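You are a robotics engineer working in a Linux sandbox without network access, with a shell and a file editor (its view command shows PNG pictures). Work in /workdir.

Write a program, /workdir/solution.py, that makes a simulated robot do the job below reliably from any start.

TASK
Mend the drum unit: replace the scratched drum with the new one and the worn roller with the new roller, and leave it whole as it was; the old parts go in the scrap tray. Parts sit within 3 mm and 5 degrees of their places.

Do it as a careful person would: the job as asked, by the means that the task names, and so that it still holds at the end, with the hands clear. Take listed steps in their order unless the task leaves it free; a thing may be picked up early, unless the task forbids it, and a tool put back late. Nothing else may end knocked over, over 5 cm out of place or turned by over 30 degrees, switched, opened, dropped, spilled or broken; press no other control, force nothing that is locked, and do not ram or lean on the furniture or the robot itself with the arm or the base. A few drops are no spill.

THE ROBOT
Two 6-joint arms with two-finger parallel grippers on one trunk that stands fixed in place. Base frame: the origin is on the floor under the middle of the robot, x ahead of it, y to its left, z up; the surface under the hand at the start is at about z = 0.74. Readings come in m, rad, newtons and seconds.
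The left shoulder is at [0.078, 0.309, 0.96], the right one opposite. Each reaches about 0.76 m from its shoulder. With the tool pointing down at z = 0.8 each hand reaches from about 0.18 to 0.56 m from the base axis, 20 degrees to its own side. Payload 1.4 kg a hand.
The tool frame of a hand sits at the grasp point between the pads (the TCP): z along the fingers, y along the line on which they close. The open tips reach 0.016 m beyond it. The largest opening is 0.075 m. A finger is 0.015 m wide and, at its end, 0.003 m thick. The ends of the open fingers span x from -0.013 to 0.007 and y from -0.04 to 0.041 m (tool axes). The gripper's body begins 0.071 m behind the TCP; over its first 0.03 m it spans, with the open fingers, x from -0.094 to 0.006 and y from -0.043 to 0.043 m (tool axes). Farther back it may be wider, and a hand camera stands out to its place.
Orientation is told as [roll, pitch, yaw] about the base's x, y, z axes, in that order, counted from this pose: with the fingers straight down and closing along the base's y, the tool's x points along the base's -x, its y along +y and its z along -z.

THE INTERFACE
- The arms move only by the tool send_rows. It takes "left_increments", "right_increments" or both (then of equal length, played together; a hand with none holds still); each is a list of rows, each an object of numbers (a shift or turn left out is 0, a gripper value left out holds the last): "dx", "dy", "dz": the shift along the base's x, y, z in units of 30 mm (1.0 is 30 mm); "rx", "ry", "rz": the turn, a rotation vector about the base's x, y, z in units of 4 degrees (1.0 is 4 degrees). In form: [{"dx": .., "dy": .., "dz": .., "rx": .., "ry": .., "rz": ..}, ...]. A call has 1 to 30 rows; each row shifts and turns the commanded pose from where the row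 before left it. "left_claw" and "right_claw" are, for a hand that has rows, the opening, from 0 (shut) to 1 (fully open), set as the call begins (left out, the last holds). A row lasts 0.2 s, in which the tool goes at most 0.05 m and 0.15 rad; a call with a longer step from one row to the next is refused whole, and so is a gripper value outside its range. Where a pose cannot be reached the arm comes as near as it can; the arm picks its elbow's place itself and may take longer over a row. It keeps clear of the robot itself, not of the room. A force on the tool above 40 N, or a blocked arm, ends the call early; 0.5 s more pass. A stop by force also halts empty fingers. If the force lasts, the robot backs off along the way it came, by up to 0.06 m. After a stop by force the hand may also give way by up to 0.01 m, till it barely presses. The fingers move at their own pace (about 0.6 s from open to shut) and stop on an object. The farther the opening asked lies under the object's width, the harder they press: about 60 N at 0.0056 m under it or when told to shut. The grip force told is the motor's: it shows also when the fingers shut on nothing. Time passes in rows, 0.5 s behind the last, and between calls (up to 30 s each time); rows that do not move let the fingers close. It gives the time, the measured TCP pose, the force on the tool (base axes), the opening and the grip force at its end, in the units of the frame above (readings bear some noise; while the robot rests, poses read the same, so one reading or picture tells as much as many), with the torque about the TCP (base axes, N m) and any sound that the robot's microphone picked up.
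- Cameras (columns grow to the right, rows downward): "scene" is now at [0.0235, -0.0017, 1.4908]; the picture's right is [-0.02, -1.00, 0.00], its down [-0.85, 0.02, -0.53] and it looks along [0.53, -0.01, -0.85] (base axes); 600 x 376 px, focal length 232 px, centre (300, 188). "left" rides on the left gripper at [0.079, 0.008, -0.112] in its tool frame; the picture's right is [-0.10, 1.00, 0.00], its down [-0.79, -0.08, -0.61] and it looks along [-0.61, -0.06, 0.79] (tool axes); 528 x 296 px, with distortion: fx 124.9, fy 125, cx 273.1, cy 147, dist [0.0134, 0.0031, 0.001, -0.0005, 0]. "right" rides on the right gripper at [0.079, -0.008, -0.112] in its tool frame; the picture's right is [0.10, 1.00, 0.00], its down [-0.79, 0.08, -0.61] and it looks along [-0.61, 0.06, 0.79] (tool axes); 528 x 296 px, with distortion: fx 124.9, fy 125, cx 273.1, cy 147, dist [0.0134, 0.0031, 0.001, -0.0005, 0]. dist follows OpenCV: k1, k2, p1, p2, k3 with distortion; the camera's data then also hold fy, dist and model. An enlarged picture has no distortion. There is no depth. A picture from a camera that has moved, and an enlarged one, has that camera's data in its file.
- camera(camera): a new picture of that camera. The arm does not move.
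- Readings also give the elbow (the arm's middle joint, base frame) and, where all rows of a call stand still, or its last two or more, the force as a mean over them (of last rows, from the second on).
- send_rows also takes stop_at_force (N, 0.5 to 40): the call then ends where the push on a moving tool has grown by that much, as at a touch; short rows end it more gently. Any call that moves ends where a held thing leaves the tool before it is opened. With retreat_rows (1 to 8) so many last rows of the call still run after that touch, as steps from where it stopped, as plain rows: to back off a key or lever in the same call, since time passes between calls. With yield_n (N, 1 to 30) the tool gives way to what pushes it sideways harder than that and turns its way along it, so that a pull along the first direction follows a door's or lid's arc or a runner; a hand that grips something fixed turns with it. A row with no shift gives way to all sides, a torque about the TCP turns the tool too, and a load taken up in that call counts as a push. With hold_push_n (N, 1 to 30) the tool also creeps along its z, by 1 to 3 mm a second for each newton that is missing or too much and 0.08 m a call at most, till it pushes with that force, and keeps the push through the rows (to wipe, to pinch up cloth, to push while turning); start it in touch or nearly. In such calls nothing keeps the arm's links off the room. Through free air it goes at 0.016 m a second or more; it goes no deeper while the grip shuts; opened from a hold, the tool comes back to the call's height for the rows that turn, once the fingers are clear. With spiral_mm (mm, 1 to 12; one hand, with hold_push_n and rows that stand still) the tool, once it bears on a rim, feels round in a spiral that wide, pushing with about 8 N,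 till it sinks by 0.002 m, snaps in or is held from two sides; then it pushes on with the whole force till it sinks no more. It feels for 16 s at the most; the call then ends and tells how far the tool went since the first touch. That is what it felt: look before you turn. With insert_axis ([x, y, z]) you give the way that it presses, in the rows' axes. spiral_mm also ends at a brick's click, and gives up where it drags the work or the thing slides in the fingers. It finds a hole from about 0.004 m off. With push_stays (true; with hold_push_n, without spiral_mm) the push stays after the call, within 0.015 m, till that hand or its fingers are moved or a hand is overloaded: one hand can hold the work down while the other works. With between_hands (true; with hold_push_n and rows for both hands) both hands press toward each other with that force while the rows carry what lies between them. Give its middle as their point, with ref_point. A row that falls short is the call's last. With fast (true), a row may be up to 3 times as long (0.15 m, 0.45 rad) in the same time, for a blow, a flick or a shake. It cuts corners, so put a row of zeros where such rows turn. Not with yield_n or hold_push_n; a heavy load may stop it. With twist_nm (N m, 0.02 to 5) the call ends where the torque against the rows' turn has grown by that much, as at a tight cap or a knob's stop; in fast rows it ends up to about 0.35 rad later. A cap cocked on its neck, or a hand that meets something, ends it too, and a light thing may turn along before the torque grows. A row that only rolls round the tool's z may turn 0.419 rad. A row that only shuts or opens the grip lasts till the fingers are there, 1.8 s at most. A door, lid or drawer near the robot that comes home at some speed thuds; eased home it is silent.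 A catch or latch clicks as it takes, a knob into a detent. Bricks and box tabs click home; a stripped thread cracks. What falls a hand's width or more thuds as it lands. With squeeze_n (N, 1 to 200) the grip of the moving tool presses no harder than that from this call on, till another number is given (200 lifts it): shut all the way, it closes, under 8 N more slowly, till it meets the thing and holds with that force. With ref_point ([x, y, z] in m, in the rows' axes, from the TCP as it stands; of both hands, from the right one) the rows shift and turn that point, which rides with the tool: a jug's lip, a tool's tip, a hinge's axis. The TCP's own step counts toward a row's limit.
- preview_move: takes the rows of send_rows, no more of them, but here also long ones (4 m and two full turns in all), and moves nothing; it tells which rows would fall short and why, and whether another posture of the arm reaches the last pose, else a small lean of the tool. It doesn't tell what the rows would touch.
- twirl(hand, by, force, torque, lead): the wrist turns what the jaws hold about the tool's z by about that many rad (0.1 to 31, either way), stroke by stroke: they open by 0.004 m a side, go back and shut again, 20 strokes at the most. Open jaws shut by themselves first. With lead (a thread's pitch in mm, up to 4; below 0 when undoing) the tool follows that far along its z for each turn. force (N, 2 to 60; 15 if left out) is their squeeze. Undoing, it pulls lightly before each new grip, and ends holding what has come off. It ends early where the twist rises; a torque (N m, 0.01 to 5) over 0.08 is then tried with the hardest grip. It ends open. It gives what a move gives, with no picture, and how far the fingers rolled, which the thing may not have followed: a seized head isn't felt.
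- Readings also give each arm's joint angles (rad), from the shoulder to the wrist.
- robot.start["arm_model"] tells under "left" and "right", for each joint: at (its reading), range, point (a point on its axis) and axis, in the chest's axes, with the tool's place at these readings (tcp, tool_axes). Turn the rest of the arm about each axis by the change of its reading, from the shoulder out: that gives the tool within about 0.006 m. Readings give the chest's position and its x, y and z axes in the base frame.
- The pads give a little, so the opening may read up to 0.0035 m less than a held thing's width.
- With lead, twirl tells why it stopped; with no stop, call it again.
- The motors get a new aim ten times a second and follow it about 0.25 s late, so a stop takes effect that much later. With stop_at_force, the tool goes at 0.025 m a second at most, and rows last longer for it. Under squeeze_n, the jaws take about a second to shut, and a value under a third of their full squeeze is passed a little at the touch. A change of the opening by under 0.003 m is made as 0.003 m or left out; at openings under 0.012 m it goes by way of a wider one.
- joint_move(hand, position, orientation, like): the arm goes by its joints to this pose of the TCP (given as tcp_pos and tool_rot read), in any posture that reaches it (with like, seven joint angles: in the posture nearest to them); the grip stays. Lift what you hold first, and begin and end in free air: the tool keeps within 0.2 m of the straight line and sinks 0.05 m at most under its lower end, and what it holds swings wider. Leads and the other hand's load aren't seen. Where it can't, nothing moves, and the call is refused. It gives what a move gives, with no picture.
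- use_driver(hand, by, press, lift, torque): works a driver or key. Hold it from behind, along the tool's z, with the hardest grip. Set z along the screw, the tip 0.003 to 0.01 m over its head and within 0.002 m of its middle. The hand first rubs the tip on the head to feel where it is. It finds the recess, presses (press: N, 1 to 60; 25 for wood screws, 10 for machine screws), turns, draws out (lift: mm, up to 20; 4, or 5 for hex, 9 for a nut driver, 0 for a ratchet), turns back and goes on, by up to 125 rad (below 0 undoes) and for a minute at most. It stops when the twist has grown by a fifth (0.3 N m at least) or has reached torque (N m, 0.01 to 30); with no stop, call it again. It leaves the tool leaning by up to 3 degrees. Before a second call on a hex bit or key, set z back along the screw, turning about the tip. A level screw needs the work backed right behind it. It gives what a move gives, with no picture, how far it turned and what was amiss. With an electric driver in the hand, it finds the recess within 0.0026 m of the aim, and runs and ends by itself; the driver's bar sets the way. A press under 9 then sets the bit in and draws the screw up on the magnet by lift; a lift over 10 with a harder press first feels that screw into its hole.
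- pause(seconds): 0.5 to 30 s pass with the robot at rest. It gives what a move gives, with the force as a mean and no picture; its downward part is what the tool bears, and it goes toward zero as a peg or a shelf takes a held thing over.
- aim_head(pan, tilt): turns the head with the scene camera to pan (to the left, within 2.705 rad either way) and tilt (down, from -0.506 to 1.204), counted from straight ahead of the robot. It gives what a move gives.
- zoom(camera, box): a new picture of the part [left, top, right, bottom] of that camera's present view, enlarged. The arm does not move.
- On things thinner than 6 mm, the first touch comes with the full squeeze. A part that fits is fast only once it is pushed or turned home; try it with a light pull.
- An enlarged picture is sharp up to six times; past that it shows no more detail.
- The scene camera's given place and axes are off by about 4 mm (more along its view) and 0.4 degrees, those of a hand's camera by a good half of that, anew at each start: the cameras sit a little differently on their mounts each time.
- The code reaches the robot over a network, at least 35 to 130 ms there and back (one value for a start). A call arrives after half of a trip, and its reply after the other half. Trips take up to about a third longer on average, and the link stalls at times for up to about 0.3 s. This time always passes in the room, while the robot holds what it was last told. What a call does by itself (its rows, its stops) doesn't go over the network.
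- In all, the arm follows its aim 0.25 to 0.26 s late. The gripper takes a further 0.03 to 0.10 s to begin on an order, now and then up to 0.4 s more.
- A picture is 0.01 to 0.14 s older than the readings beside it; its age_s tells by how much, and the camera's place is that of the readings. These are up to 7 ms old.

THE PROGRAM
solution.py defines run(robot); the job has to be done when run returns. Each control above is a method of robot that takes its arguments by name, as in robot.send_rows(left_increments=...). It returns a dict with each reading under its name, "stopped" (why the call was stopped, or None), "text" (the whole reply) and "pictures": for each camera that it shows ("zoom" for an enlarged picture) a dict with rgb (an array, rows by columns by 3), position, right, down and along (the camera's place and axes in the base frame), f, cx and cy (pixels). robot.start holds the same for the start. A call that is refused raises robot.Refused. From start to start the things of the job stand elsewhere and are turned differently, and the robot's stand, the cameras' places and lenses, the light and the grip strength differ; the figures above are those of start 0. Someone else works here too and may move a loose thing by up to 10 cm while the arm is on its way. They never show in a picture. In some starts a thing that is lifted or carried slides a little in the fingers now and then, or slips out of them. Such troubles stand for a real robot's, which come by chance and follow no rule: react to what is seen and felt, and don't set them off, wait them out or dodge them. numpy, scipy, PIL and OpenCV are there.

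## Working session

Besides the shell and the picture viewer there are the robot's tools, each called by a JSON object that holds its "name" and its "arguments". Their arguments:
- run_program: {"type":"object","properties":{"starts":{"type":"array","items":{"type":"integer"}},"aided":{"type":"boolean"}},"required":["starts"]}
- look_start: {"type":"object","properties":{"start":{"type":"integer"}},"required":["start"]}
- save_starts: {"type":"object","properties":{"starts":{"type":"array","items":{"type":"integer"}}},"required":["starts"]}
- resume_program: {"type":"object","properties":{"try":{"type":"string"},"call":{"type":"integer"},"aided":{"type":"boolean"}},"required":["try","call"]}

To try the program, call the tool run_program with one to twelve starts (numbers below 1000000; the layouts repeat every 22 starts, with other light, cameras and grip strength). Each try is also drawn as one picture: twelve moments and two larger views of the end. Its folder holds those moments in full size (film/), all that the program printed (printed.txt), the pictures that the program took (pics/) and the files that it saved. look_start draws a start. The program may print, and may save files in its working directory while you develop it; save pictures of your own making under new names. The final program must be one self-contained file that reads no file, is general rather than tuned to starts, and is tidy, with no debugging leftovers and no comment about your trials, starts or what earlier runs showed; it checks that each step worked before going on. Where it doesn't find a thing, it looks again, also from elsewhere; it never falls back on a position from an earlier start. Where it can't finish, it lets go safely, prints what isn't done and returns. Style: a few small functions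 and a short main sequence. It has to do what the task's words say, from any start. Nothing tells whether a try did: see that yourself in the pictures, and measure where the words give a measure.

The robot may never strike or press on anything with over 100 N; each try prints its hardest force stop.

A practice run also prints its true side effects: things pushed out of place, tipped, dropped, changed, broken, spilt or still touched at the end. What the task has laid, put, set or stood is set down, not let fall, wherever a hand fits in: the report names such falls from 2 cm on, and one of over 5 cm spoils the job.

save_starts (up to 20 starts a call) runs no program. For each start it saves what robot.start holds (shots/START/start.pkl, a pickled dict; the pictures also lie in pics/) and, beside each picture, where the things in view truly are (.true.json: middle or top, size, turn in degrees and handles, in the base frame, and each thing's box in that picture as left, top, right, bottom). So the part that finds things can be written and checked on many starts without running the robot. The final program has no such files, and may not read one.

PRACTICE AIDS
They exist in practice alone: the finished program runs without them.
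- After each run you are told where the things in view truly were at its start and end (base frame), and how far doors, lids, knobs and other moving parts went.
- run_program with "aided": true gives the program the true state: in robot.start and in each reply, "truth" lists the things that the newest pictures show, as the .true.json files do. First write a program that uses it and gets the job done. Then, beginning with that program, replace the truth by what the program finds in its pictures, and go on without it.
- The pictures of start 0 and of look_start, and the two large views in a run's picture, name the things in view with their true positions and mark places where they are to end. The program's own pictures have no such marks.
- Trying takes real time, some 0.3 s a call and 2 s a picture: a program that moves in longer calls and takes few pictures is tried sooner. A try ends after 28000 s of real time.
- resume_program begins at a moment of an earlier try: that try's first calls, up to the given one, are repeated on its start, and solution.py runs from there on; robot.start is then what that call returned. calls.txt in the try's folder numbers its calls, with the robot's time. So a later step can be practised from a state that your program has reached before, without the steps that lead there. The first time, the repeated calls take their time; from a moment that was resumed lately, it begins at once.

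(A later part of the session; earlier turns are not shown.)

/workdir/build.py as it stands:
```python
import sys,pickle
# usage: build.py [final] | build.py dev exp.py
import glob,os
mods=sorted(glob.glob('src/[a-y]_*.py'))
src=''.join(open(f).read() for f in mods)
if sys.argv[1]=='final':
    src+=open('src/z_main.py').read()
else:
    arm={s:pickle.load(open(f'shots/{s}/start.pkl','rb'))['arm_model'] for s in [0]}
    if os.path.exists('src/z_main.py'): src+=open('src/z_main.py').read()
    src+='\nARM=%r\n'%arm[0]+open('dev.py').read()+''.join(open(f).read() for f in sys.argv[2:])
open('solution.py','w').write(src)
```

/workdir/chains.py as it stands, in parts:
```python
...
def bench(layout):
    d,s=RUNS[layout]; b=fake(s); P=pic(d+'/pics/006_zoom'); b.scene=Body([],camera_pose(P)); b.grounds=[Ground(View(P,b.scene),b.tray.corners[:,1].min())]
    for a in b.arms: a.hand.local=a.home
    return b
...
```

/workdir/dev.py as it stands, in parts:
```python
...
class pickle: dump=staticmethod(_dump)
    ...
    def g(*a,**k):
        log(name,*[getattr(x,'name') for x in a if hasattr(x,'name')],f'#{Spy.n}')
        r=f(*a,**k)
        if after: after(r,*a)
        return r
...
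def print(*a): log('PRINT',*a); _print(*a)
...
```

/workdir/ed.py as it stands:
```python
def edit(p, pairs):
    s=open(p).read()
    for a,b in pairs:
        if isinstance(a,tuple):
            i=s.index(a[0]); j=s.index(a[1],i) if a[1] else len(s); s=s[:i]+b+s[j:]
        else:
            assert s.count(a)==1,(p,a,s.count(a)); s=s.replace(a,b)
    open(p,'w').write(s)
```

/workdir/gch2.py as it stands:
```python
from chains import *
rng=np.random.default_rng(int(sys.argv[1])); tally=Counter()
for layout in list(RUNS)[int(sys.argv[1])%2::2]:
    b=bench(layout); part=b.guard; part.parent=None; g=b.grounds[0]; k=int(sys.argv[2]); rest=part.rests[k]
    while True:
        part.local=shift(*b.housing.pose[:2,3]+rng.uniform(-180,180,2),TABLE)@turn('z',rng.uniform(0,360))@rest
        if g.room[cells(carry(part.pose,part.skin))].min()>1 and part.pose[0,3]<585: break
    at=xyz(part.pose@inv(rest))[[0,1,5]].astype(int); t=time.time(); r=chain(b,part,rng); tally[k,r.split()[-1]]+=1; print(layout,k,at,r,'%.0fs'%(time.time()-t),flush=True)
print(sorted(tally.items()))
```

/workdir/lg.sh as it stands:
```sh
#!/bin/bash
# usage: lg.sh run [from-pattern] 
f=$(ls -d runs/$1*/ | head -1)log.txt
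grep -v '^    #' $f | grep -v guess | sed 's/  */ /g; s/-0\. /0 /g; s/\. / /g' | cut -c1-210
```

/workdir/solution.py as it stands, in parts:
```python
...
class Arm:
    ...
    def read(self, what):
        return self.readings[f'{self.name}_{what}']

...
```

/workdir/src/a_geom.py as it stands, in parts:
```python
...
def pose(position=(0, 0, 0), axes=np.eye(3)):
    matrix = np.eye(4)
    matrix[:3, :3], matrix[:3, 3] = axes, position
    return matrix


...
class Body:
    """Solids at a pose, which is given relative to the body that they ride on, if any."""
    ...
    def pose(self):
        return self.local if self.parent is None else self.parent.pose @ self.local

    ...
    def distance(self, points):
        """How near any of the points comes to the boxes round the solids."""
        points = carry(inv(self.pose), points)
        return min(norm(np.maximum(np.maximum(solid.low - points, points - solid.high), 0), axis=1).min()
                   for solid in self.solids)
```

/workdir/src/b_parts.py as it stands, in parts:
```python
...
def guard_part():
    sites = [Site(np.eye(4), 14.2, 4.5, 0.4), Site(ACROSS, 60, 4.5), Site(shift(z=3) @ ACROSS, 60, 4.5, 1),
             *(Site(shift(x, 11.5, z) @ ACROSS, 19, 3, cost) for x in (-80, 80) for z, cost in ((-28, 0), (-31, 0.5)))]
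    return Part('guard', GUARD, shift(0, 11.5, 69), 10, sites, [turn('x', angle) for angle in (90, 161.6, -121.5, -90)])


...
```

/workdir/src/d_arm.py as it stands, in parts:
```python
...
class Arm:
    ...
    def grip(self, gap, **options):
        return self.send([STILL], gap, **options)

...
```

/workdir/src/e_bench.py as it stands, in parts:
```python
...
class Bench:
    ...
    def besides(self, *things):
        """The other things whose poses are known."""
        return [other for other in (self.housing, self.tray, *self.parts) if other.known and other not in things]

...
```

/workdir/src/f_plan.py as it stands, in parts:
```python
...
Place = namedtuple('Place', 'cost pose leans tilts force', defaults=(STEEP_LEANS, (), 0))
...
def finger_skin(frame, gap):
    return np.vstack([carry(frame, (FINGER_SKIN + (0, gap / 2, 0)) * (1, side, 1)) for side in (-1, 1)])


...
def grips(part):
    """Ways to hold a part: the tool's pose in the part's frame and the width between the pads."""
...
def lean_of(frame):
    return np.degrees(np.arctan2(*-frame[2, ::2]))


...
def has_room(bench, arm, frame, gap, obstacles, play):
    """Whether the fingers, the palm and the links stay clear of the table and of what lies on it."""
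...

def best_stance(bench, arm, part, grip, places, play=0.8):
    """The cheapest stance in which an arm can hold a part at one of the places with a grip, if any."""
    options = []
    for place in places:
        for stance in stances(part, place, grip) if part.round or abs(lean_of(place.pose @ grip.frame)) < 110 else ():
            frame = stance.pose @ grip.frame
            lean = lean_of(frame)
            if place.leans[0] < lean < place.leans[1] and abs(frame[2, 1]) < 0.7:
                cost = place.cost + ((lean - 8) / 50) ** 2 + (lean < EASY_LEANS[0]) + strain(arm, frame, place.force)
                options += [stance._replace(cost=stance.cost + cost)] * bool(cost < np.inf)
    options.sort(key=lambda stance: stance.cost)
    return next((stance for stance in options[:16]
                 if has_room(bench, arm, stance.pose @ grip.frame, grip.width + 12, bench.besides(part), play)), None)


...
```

```bash
cd /workdir; ./lg.sh 041_start33 | head -90; grep -n 'stop\|force' runs/041_start33/log.txt | cut -c1-330 | head
```

```text
 search housing None #5 [[395, 147, 39], [769, 40, 87], [451, 213, 72], [769, -44, 99]]
 truth [('drum housing', [0.397, 0.139, 0.77], -141.0, 0)]
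 s001 housing [395 147 39.] ev 323 m 0.91 [ 401.1 144.4 740 0 0 -141.6] h 0 err [ 4.2 5.2 0 -0.6] 2s
 f003 #7 v1 H92 G95 c82 c82 od72 wr0 | H[0.1 3.1 0 0 0 0] cam[0 -0.9 -1.5 0.1 0.2 -0.1] | at [402.9 141.9 740 -141.6] H-true[6.1 2.7 0 -0.6]
 search scrap tray None #8 [[571, -111, 0], [408, 141, 33], [301, 132, 171], [468, -77, 138]]
 truth []
 s002 scrap tray [ 571 -111 0.] ev 125 m 0.92 [ 559.6 -109.9 740 0 0 -0.3] h 0 err None 2s
 f006 #10 v1 tray92 | tray[0.7 -0.1 0 0 0 0] | at [560.3 -110.1 740 -0.2]
 search new drum None #11 [[518, 350, 6], [555, 358, 18], [607, -187, 0], [685, -190, 177]]
 truth [('new drum', [0.499, 0.342, 0.764], 5.0, 0)]
 s003 new drum [518 350 6.] ev 122 m 0.94 [504.8 343.9 766.3 0 0 4.8] h 14 err [ 5.8 1.9 2.3 -0.2] 2s
 f009 #13 v1 nd94 | nd[0.7 0.4 -0.9 0 -0.1 -0.1] | at [505.4 344.4 765.4 4.7] nd-true[6.4 2.4 1.4 -0.3]
 search new roller None #14 [[515, 303, 6], [488, 534, 84], [357, 155, 42], [451, 125, 39]]
 truth [('new roller', [0.503, 0.297, 0.758], 5.0, 0)]
 s004 new roller [515 303 6.] ev 108 m 0.89 [509.4 299.7 759 0 0 4.8] h 13 err [ 6.4 2.7 1 -0.2] 1s
 f012 #16 v1 nr84 | nr[0.1 0.1 -0.2 0 0 0] | at [509.4 299.8 758.8 4.8] nr-true[6.4 2.8 0.8 -0.2]
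 f013 #18 v1 tip42 tip78 | cam[0.5 -2.3 -3 0 0 0] | at [269.1 162.7 858 179.9]
 f014 #20 v1 tip82 tip78 | cam[0.6 -2.4 -2.4 0 0 0] | at [271 265.6 855.4 -179.8]
 f015 #24 v1 tip8 tip82 | cam[-1.3 -1.7 -0.1 0 0 0] | at [269.1 45.4 858 -179.7]
 f016 #26 v1 tip77 tip36 | cam[-2.3 -0.9 -5.6 0 0 0] | at [270.4 -55.5 854.9 179.9]
 f017 #28 v1 tip78 tip82 | cam[-2.5 -1.2 -4.5 0 0 0] | at [271.1 -156.5 857.7 179.7]
bring guard #31
 f018 #32 v1 H92 G95 c77 c82 od79 wr0 | H[0 0 0 0 0 0] | at [402.9 141.9 740 -141.6] H-true[6.1 2.7 0 -0.6]
 f019 #33 v1 H92 G95 c77 c82 od72 wr0 | H[0 0 0 0 0 0] | at [402.9 141.9 740 -141.6] H-true[6.1 2.7 0 -0.6]
 f020 #34 v1 G96 | G[0.1 0 0.1 -0.1 -0.2 -0.1] | at [410 132.8 809.1 -141.6] G-true[6 3.3 -0.2 -0.6]
 misfit [0.1 0.1 0.4] [ 0.1 0 0.1 -0.1 -0.2 -0.1]
hold_down left #36
 f021 #40 v1 H92 G95 c86 c82 od72 wr0 | H[0 -0.1 0 0 0 0] | at [402.9 141.9 740 -141.6] H-true[6 2.7 0 -0.6]
 f022 #40 v2 H92 G94 c92 c82 od78 wr0 | hand[-6.3 5.3 -0.8 1.3 1.2 -2.4] H[0 0 0 0 0 0] | at [402.9 141.9 740 -141.6] H-true[6 2.7 0 -0.6]
 f023 #43 v1 H92 G95 c83 c82 od72 wr0 | H[0 0 0 0 0 0] | at [402.8 141.9 740 -141.6] H-true[6 2.7 0 -0.6]
 f024 #44 v3 H95 G99 c97 c82 od83 wr0 | hand[0 1.8 0.5 0.4 0.4 -0.3] H[0 0 0 0 0 0] | at [402.8 141.9 740 -141.6] H-true[6 2.7 0 -0.6]
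take right guard #53
 f025 #57 v1 H91 G94 c68 c82 od78 wr0 | H[-0.1 0 0 0 0 0] | at [402.9 141.9 740 -141.5] H-true[6.1 3.7 0 -0.5]
 f026 #57 v2 H39 G40 c43 c57 od59 wr0 | hand[0.7 -1 -2.4 -0.9 0 -0.3] H[0 0 0 0 0 0] | at [402.9 141.9 740 -141.5] H-true[6.1 3.7 0 -0.5]
 f027 #57 v2 H61 G61 c40 c69 od77 wr0 | hand[-2.1 1.4 1.2 1.1 2.3 -0.1] H[0 0 0 0 0 0] | at [402.9 141.9 740 -141.5] H-true[6.1 3.7 0 -0.5]
 f028 #57 v2 H86 G69 c46 c91 od77 wr0 | hand[-0.7 3.9 0.4 3.3 1.3 0] H[0 0 0 0 0 0] | at [402.9 141.9 740 -141.5] H-true[6.1 3.7 0 -0.5]
 f029 #61 v1 H91 G94 c68 c82 od78 wr0 | H[0.1 -0.1 0 0 0 0] | at [402.8 141.9 740 -141.6] H-true[6 3.7 0 -0.6]
 f030 #62 v3 H90 G88 c86 c89 od72 wr36 | hand[1.2 -0.1 -5.4 1.5 -0.8 0.4] H[0 0 0 0 0 0] | at [402.8 141.9 740 -141.6] H-true[6 3.7 0 -0.6]
 f031 #65 v1 H91 G94 c66 c82 od74 wr0 | H[0 -0.2 0 0 0 0] | at [402.7 142.1 740 -141.6] H-true[5.9 2.9 0 -0.6]
 f032 #66 v3 H94 G86 c84 c89 od72 wr47 | hand[-0.4 -1.7 -2.7 0.3 -0.3 -0.1] H[0 0 0 0 0 0] | at [402.7 142.1 740 -141.6] H-true[6.9 2.9 0 -0.6]
PRINT guard: the grip missed the guard
 f033 #76 v1 H42 G16 c86 c24 od22 wr0 | H[-0.9 -2.1 0 0 0 -0.5] | at [402.2 144.3 740 -142.1] H-true[9.3 0.1 0 1.9]
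 f034 #76 v1 H92 G95 c82 c82 od69 wr0 | H[-0.6 -1 0 0 0 0.3] | at [399.1 147.6 740 -144.3] H-true[6.3 3.4 0 -0.3]
 f035 #77 v1 H92 G95 c86 c82 od65 wr0 | H[0 0 0 0 0 0] | at [399.1 147.7 740 -144.3] H-true[6.2 3.5 0 -0.3]
 f036 #78 v1 G96 | G[0.1 0 0.1 -0.1 -0.2 0] | at [405.7 138.3 809.1 -144.3] G-true[6.4 3.2 -0.2 -0.3]
 misfit [0.1 0.1 0.4] [ 0.1 0 0.1 -0.1 -0.2 0 ]
hold_down right #82
 f037 #86 v1 H92 G95 c86 c82 od69 wr0 | H[0 0 0 0 0 0] | at [399.1 147.7 740 -144.3] H-true[6.2 3.5 0 -0.3]
 f038 #86 v2 H86 G97 c86 c88 od65 wr0 | hand[0.4 -2.2 5.2 1.3 0.8 -0.2] H[0 0 0 0 0 0] | at [399.1 147.7 740 -144.3] H-true[6.2 3.5 0 -0.3]
 f039 #89 v1 H92 G95 c86 c82 od65 wr0 | H[0 0 0 0 0 0] | at [399 147.7 740 -144.3] H-true[6.2 3.5 0 -0.3]
 f040 #90 v3 H91 G98 c86 c87 od70 wr0 | hand[0.2 -0.7 0.6 0.2 0.1 -0.1] H[0 0 0 0 0 0] | at [399 147.7 740 -144.3] H-true[6.2 3.5 0 -0.3]
take left guard #100
 f041 #105 v1 H91 G91 c0 c82 od68 wr0 | H[-0.3 -0.1 0 0 0 0] | at [399.2 147.9 740 -144.3] H-true[6.4 2.7 0 -0.3]
 f042 #105 v2 H92 G96 c81 c86 od84 wr0 | hand[-1.3 -1.6 -1 -1 -0.4 0.3] H[0 0 0 0 0 0] | at [399.2 147.9 740 -144.3] H-true[6.4 2.7 0 -0.3]
 f043 #110 v1 H91 G91 c0 c82 od64 wr0 | H[0 -0.1 0 0 0 0] | at [399.2 148 740 -144.3] H-true[6.4 2.8 0 -0.3]
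 f044 #111 v3 H94 G81 c86 c87 od80 wr0 | hand[-0.5 -0.6 0.2 0 -0.3 0.1] H[0 0 0 0 0 0] | at [399.2 148 740 -144.3] H-true[6.4 2.8 0 -0.3]
 grip [ 0 -5.8 13 0 -30 90 ] 60
set_down left guard #122
 f045 #126 v1 G97 | G[0.5 0.7 -0.5 0.3 -0.2 -0.2] | at [558.3 76.7 818.9 -144.4] G-true[6 0.6 0.5 -0.4]
release left #133
 f046 #138 v1 H93 c86 c82 od89 wr0 | H[0.2 -0.3 0 0 0 0] | at [398.9 148.1 740 -144.2] H-true[6 2.9 0 -0.2]
 f047 #139 v1 H93 c82 c81 od89 wr0 | H[0 0 0 0 0 0] | at [398.8 148.2 740 -144.2] H-true[6 3 0 -0.2]
 f048 #140 v1 G96 | G[-2 -1.1 0 0 0 -0.1] | at [561.8 77.7 773.7 -144.3] G-true[6.5 2.6 -0.6 -0.3]
 s005 guard [ 559 81 -144.] ev 177 m 0.95 [ 561.9 77.6 773.7 0 0 -144.3] h 0 err [ 6.6 2.6 -0.6 -0.3] 3s
bring clip #141
 f059 #142 v1 H93 c86 c81 od88 wr0 | H[0 0 0 0 0 0] | at [398.8 148.2 740 -144.2] H-true[6 2.9 0 -0.2]
 f060 #143 v1 H93 c82 c81 od89 wr0 | H[0 0 0 0 0 0] | at [398.8 148.2 740 -144.2] H-true[6 3 0 -0.2]
 f061 #144 v1 c84 | c[0.1 0.2 0 0.1 0 0] | at [283.8 88.6 807.1 -144.2] c-true[5.8 3.6 0 -0.2]
 misfit [0.2 0.2 0.1] [ 0.1 0.2 0 0.1 0 0 ]
hold_down left #152
 f062 #156 v1 H92 c82 c82 od89 wr0 | H[0 0 0 0 0 0] | at [398.9 148.2 740 -144.2] H-true[6 3 0 -0.2]
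 f063 #156 v2 H93 c89 c85 od94 wr0 | hand[-1.4 -0.3 -0.6 0.1 0.6 0] H[0 0 0 0 0 0] | at [398.9 148.2 740 -144.2] H-true[6 3 0 -0.2]
 f064 #160 v1 H92 c70 c82 od89 wr0 | H[0.1 0 0 0 0 0] | at [398.8 148.2 740 -144.2] H-true[6 3 0 -0.2]
 f065 #161 v3 H94 c90 c87 od93 wr0 | hand[-0.1 0.6 -0.3 0.1 -0.2 0] H[0 0 0 0 0 0] | at [398.8 148.2 740 -144.2] H-true[6 3 0 -0.2]
take right clip #172
 f066 #178 v1 H53 c0 c71 od38 wr0 | H[-0.1 -0.6 0 0 0 0.2] | at [398.5 148.7 740 -144] H-true[5.7 3.5 0 0]
 f067 #178 v1 H53 c0 c71 od31 wr0 | H[-0.7 0 0 0 0 -0.3] | at [396.1 153.1 740 -141.6] H-true[3.2 7.9 0 2.4]
 f068 #178 v1 H53 c0 c71 od27 wr0 | H[-0.6 0.2 0 0 0 -0.5] | at [396.2 152.9 740 -141.7] H-true[3.3 7.7 0 2.3]
 f069 #178 v2 H91 c67 c91 od77 wr0 | hand[2.1 3.5 0.1 0.2 -0.1 -0.4] H[-0.1 0.3 0 0 0 -0.1] | at [398.7 148.6 740 -144.1] H-true[5.9 3.4 0 -0.1]
 f070 #181 v1 H55 c0 c53 od0 wr0 | H[0.2 1.3 0 0 0 -0.7] | at [399.3 147.3 740 -144.8] H-true[6.5 2.1 0 -0.8]
 f071 #181 v1 H27 c0 c55 od0 wr0 | H[-1 0.6 0 0 0 -0.2] | at [393.3 157.8 740 -139.3] H-true[0.5 12.7 0 4.7]
 f072 #181 v1 H31 c0 c55 od0 wr0 | H[-1.1 0.9 0 0 0 -0.3] | at [393.6 157.7 740 -139.5] H-true[0.8 12.5 0 4.5]
 f073 #182 v3 H86 c0 c97 od67 wr0 | hand[-0.2 -1 0.2 0.2 0 0.2] H[0 0 0 0 0 0] | at [399.3 147.3 740 -144.8] H-true[6.5 2.1 0 -0.8]
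 grip [ 4.1 0 15.5 0 -20 180 ] 24.2
set_down right clip #192
 f074 #196 v1 c81 | c[-0.2 -0.9 0 0.5 -0.1 -0.3] | at [309.9 -29.6 803.8 -144.7] c-true[4.9 3.4 -3.3 -0.7]
release right #203
 f075 #208 v1 H88 c82 od80 wr0 | H[0.3 -1.4 0 0 0 0.6] | at [398.3 148.2 740 -144.2] H-true[6.4 3 0 -0.2]
 f076 #209 v1 H89 c77 od84 wr0 | H[0 0 0 0 0 0] | at [398.2 148.2 740 -144.2] H-true[6.4 3 0 -0.2]
 f077 #210 v1 c65 | c[-0.5 1.2 0 0 0 0.6] | at [310.9 -29.8 757.6 -143.6] c-true[4.9 3.2 0.5 -0.6]
69:    #67 r t 89.7 p [354.   60.6 817.1] [  5.2 -36.6 124.7] F [ 2.7 -3.  14.5] g 30.8 0 ['stops so far: 1, the hardest at 48 N', 'stopped in row 3 (right hand): the force on the tool passed its limit at 48 N (the readings are from after the stop); the commanded pose is now the measured one']
70:    #68 r t 92.2 p [352.9  61.4 817.2] [  5.2 -38.  124.1] F [ 2.4 -2.4 12.4] g 30.8 0 ['stops so far: 2, the hardest at 48 N', 'stopped in row 9 (right hand): the force on the tool passed its limit at 44 N (the readings are from after the stop); the commanded pose is now the measured one']
71:    #69 r t 94.6 p [355.6  64.  815.3] [  3.7 -38.  125.2] F [ 5.9 -0.5 10. ] g 0.0 1 ['stops so far: 2, the hardest at 48 N']
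72:    #70 r t 95.5 p [348.   59.4 814.8] [  6.7 -37.9 123.1] F [ 0.7  0.2 10.5] g 30.8 0 ['stops so far: 2, the hardest at 48 N']
74:    #71 r t 96.9 p [349.2  58.9 849.4] [  6.4 -37.2 123.6] F [-1.7 -0.7 -1.8] g 31.1 0 ['stops so far: 2, the hardest at 48 N']
75:    #72 r t 101.7 p [ 244. -410.  977.] [2.3 3.4 0.5] F [ 1.6 -1.2  0.9] g 31.1 0 ['stops so far: 2, the hardest at 48 N']
76:    #73 l t 103.5 p [521.4 184.4 811.6] [ -9.3 -14.3  -7.6] F [-3.3  0.3 -0.9] g 0.0 45 ['stops so far: 2, the hardest at 48 N']
77:    #74 l t 105.0 p [522.4 184.5 861.4] [ -9.3 -14.3  -7.7] F [ 0.2  0.9 -1.9] g 0.0 45 ['stops so far: 2, the hardest at 48 N']
78:    #75 l t 108.8 p [239.3 416.6 982.2] [ 1.7 -0.6 -2.2] F [3.6 1.1 1.8] g 0.0 45 ['stops so far: 2, the hardest at 48 N']
85:    #83 r t 121.5 p [318.1  41.9 847.3] [14.4 19.8 -7.6] F [-5.1 -3.   0.6] g 0.0 34 ['stops so far: 2, the hardest at 48 N']
```

View /workdir/runs/041_start33/film.png

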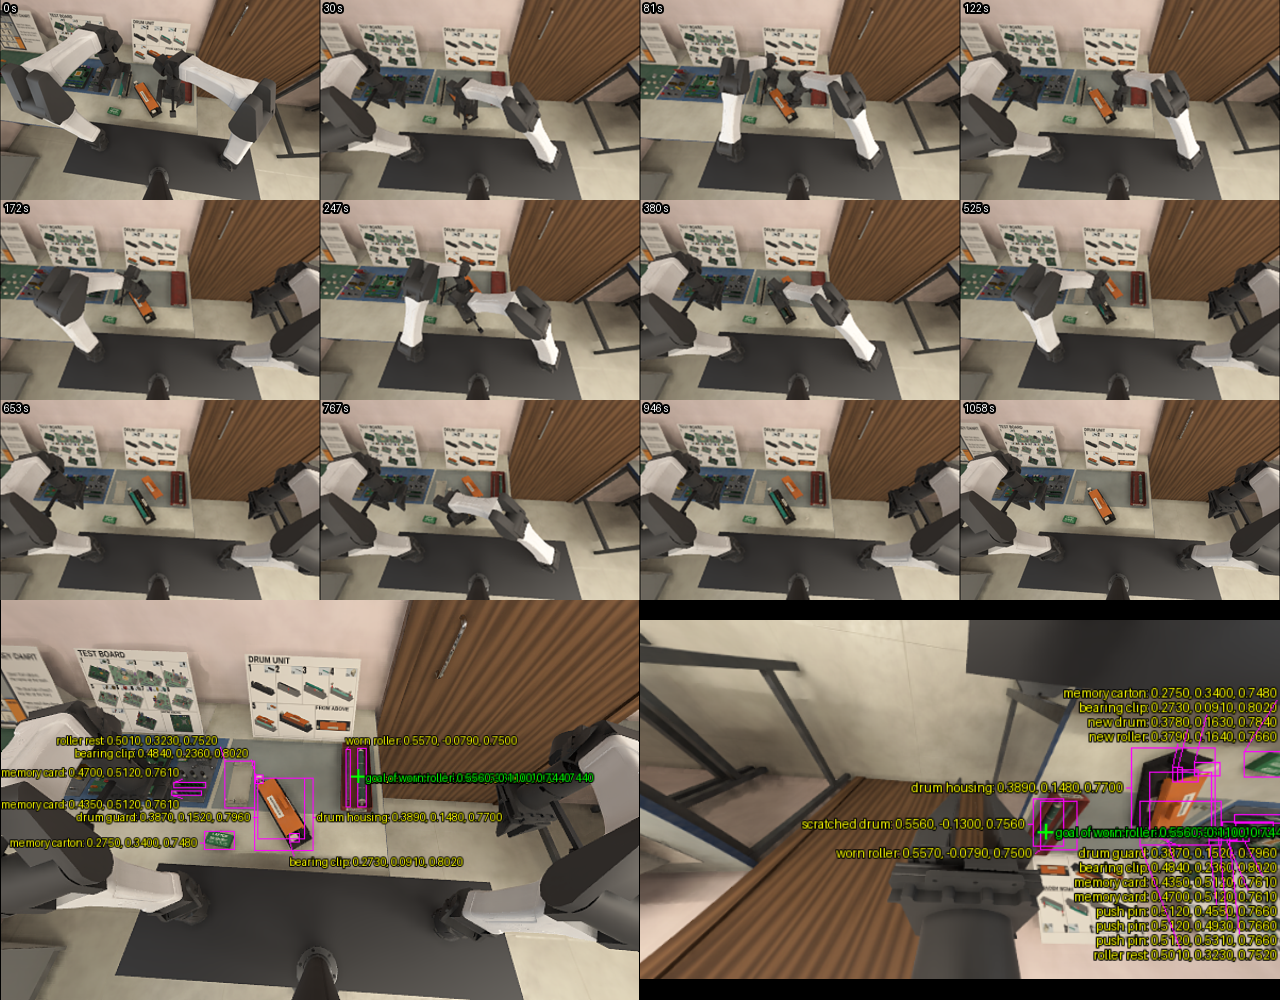

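```bash
cd /workdir && cat > e.py <<'E'
from ed import edit
edit('src/f_plan.py',[
('''    return next((stance for stance in options[:16]
                 if has_room(bench, arm, stance.pose @ grip.frame, grip.width + 12, bench.besides(part), play)), None)
''','''    return next((stance for stance in options[:16] if is_open_above(part, stance.pose, grip, play)
                 and has_room(bench, arm, stance.pose @ grip.frame, grip.width + 12, bench.besides(part), play)), None)
'''),
('''def best_stance(''','''def is_open_above(part, frame, grip, play):
    """Whether the open fingers can go straight up from their grip on a part at a pose."""
    fingers = finger_skin(frame @ grip.frame, grip.width + 12)
    return Body(part.solids, frame).distance(np.vstack([fingers + (0, 0, rise) for rise in (4, 9, 16, 26)])) > play


def best_stance('''),
])
edit('src/b_parts.py',[("for z, cost in ((-28, 0), (-31, 0.5)))]","for z, cost in ((-28, 2), (-31, 2.5)))]")])
E
python3 e.py; (python3 gch2.py 0 2 > ha.txt & python3 gch2.py 1 2 > hb.txt; wait); cat ha.txt hb.txt; python3 - <<'E'
from chains import *
b=bench(11); g=b.guard
S=Counter()
for a in b.arms:
  for gr in grips(g):
    if best_stance(b,a,g,gr,[Place(0,g.pose)]): S[a.name,gr.width,gr.cost]+=1
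print(S)
print([ (gr.width,round(lean_of(gr.frame))) for gr in grips(g) if abs(lean_of(gr.frame))<55 and not is_open_above(g,np.eye(4),gr,0.8)])
print([ (gr.width,round(lean_of(gr.frame))) for gr in grips(g) if abs(lean_of(gr.frame))<55 and gr.width==19 and is_open_above(g,np.eye(4),gr,0.8)])
c=b.clips[0]
print([ (k,gr.width,round(lean_of(r@gr.frame))) for k,r in enumerate(c.rests) for gr in grips(c) if abs(lean_of(r@gr.frame))<55 and abs((r@gr.frame)[2,1])<0.7 and not is_open_above(c,r,gr,0.8)])
E
```

```text
10 2 [538 142 143]  l-16>54(1) l-10>30(0) l0>0 ok 11s
12 2 [534  79 139]  l8>8(2) l36>-35(1) l55>14(0) r14>14 ok 26s
14 2 [ 312 -146   71]  r-16>55(1) r10>10(1) r40>-10(0) r10>10 ok 27s
8 2 [ 318 -107   81]  r-16>54(1) l40>0(0) r14>14 ok 21s
3 2 [ 306 -216   85]  r-16>54(1) l14>14(1) l40>0(0) r10>10 ok 31s
0 2 [306 -58  74]  r-8>21(2) l41>-29(1) l40>0(0) r10>10 ok 36s
2 2 [ 256 -136   91]  l-16>54(1) l0>40(0) l10>10 ok 14s
17 2 [517 -73  22]  r21>-49(1) r0>50(0) r29>29 ok 13s
19 2 [591 -25 -92]  r46>-25(1) l40>-10(0) l10>10 ok 11s
21 2 [332 -48  79]  l53>-23(3) l11>-20(4) l0>0(4) l-10>50(0) l29>29 ok 33s
[((2, 'ok'), 10)]
11 2 [563  13 173]  l-31>40(1) l10>50(0) l-5>-5 ok 10s
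13 2 [ 315   85 -105]  l6>6(2) l46>-25(1) l40>-10(0) l10>10 ok 22s
15 2 [348  86 116]  l-31>40(1) r40>0(0) l25>25 ok 22s
9 2 [573 -58 -90]  l41>-29(1) r55>-5(0) r10>10 ok 14s
7 2 [327  12 -85]  l-21>49(1) l-10>30(0) r0>0 ok 13s
1 2 [303  20  86]  l-16>54(1) l0>40(0) l0>0 ok 11s
16 2 [331  52 126]  l-31>40(1) l0>40(0) l20>20 ok 13s
18 2 [ 310 -100  101]  l-16>54(1) l-10>30(0) l5>5 ok 12s
20 2 [304  36  96]  l-26>45(1) l20>20(1) l0>40(0) l5>5 ok 27s
[((2, 'ok'), 9)]
Counter({('left', 14.2, 0.4): 22, ('left', 60, 1): 14, ('left', 60, 0): 11, ('right', 14.2, 0.4): 4})
[(19, 35), (19, 35)]
[]
[]
```

```bash
cd /workdir && python3 build.py dev && python3 -c "import ast;ast.parse(open('solution.py').read())"
```

```text
(no output)
```

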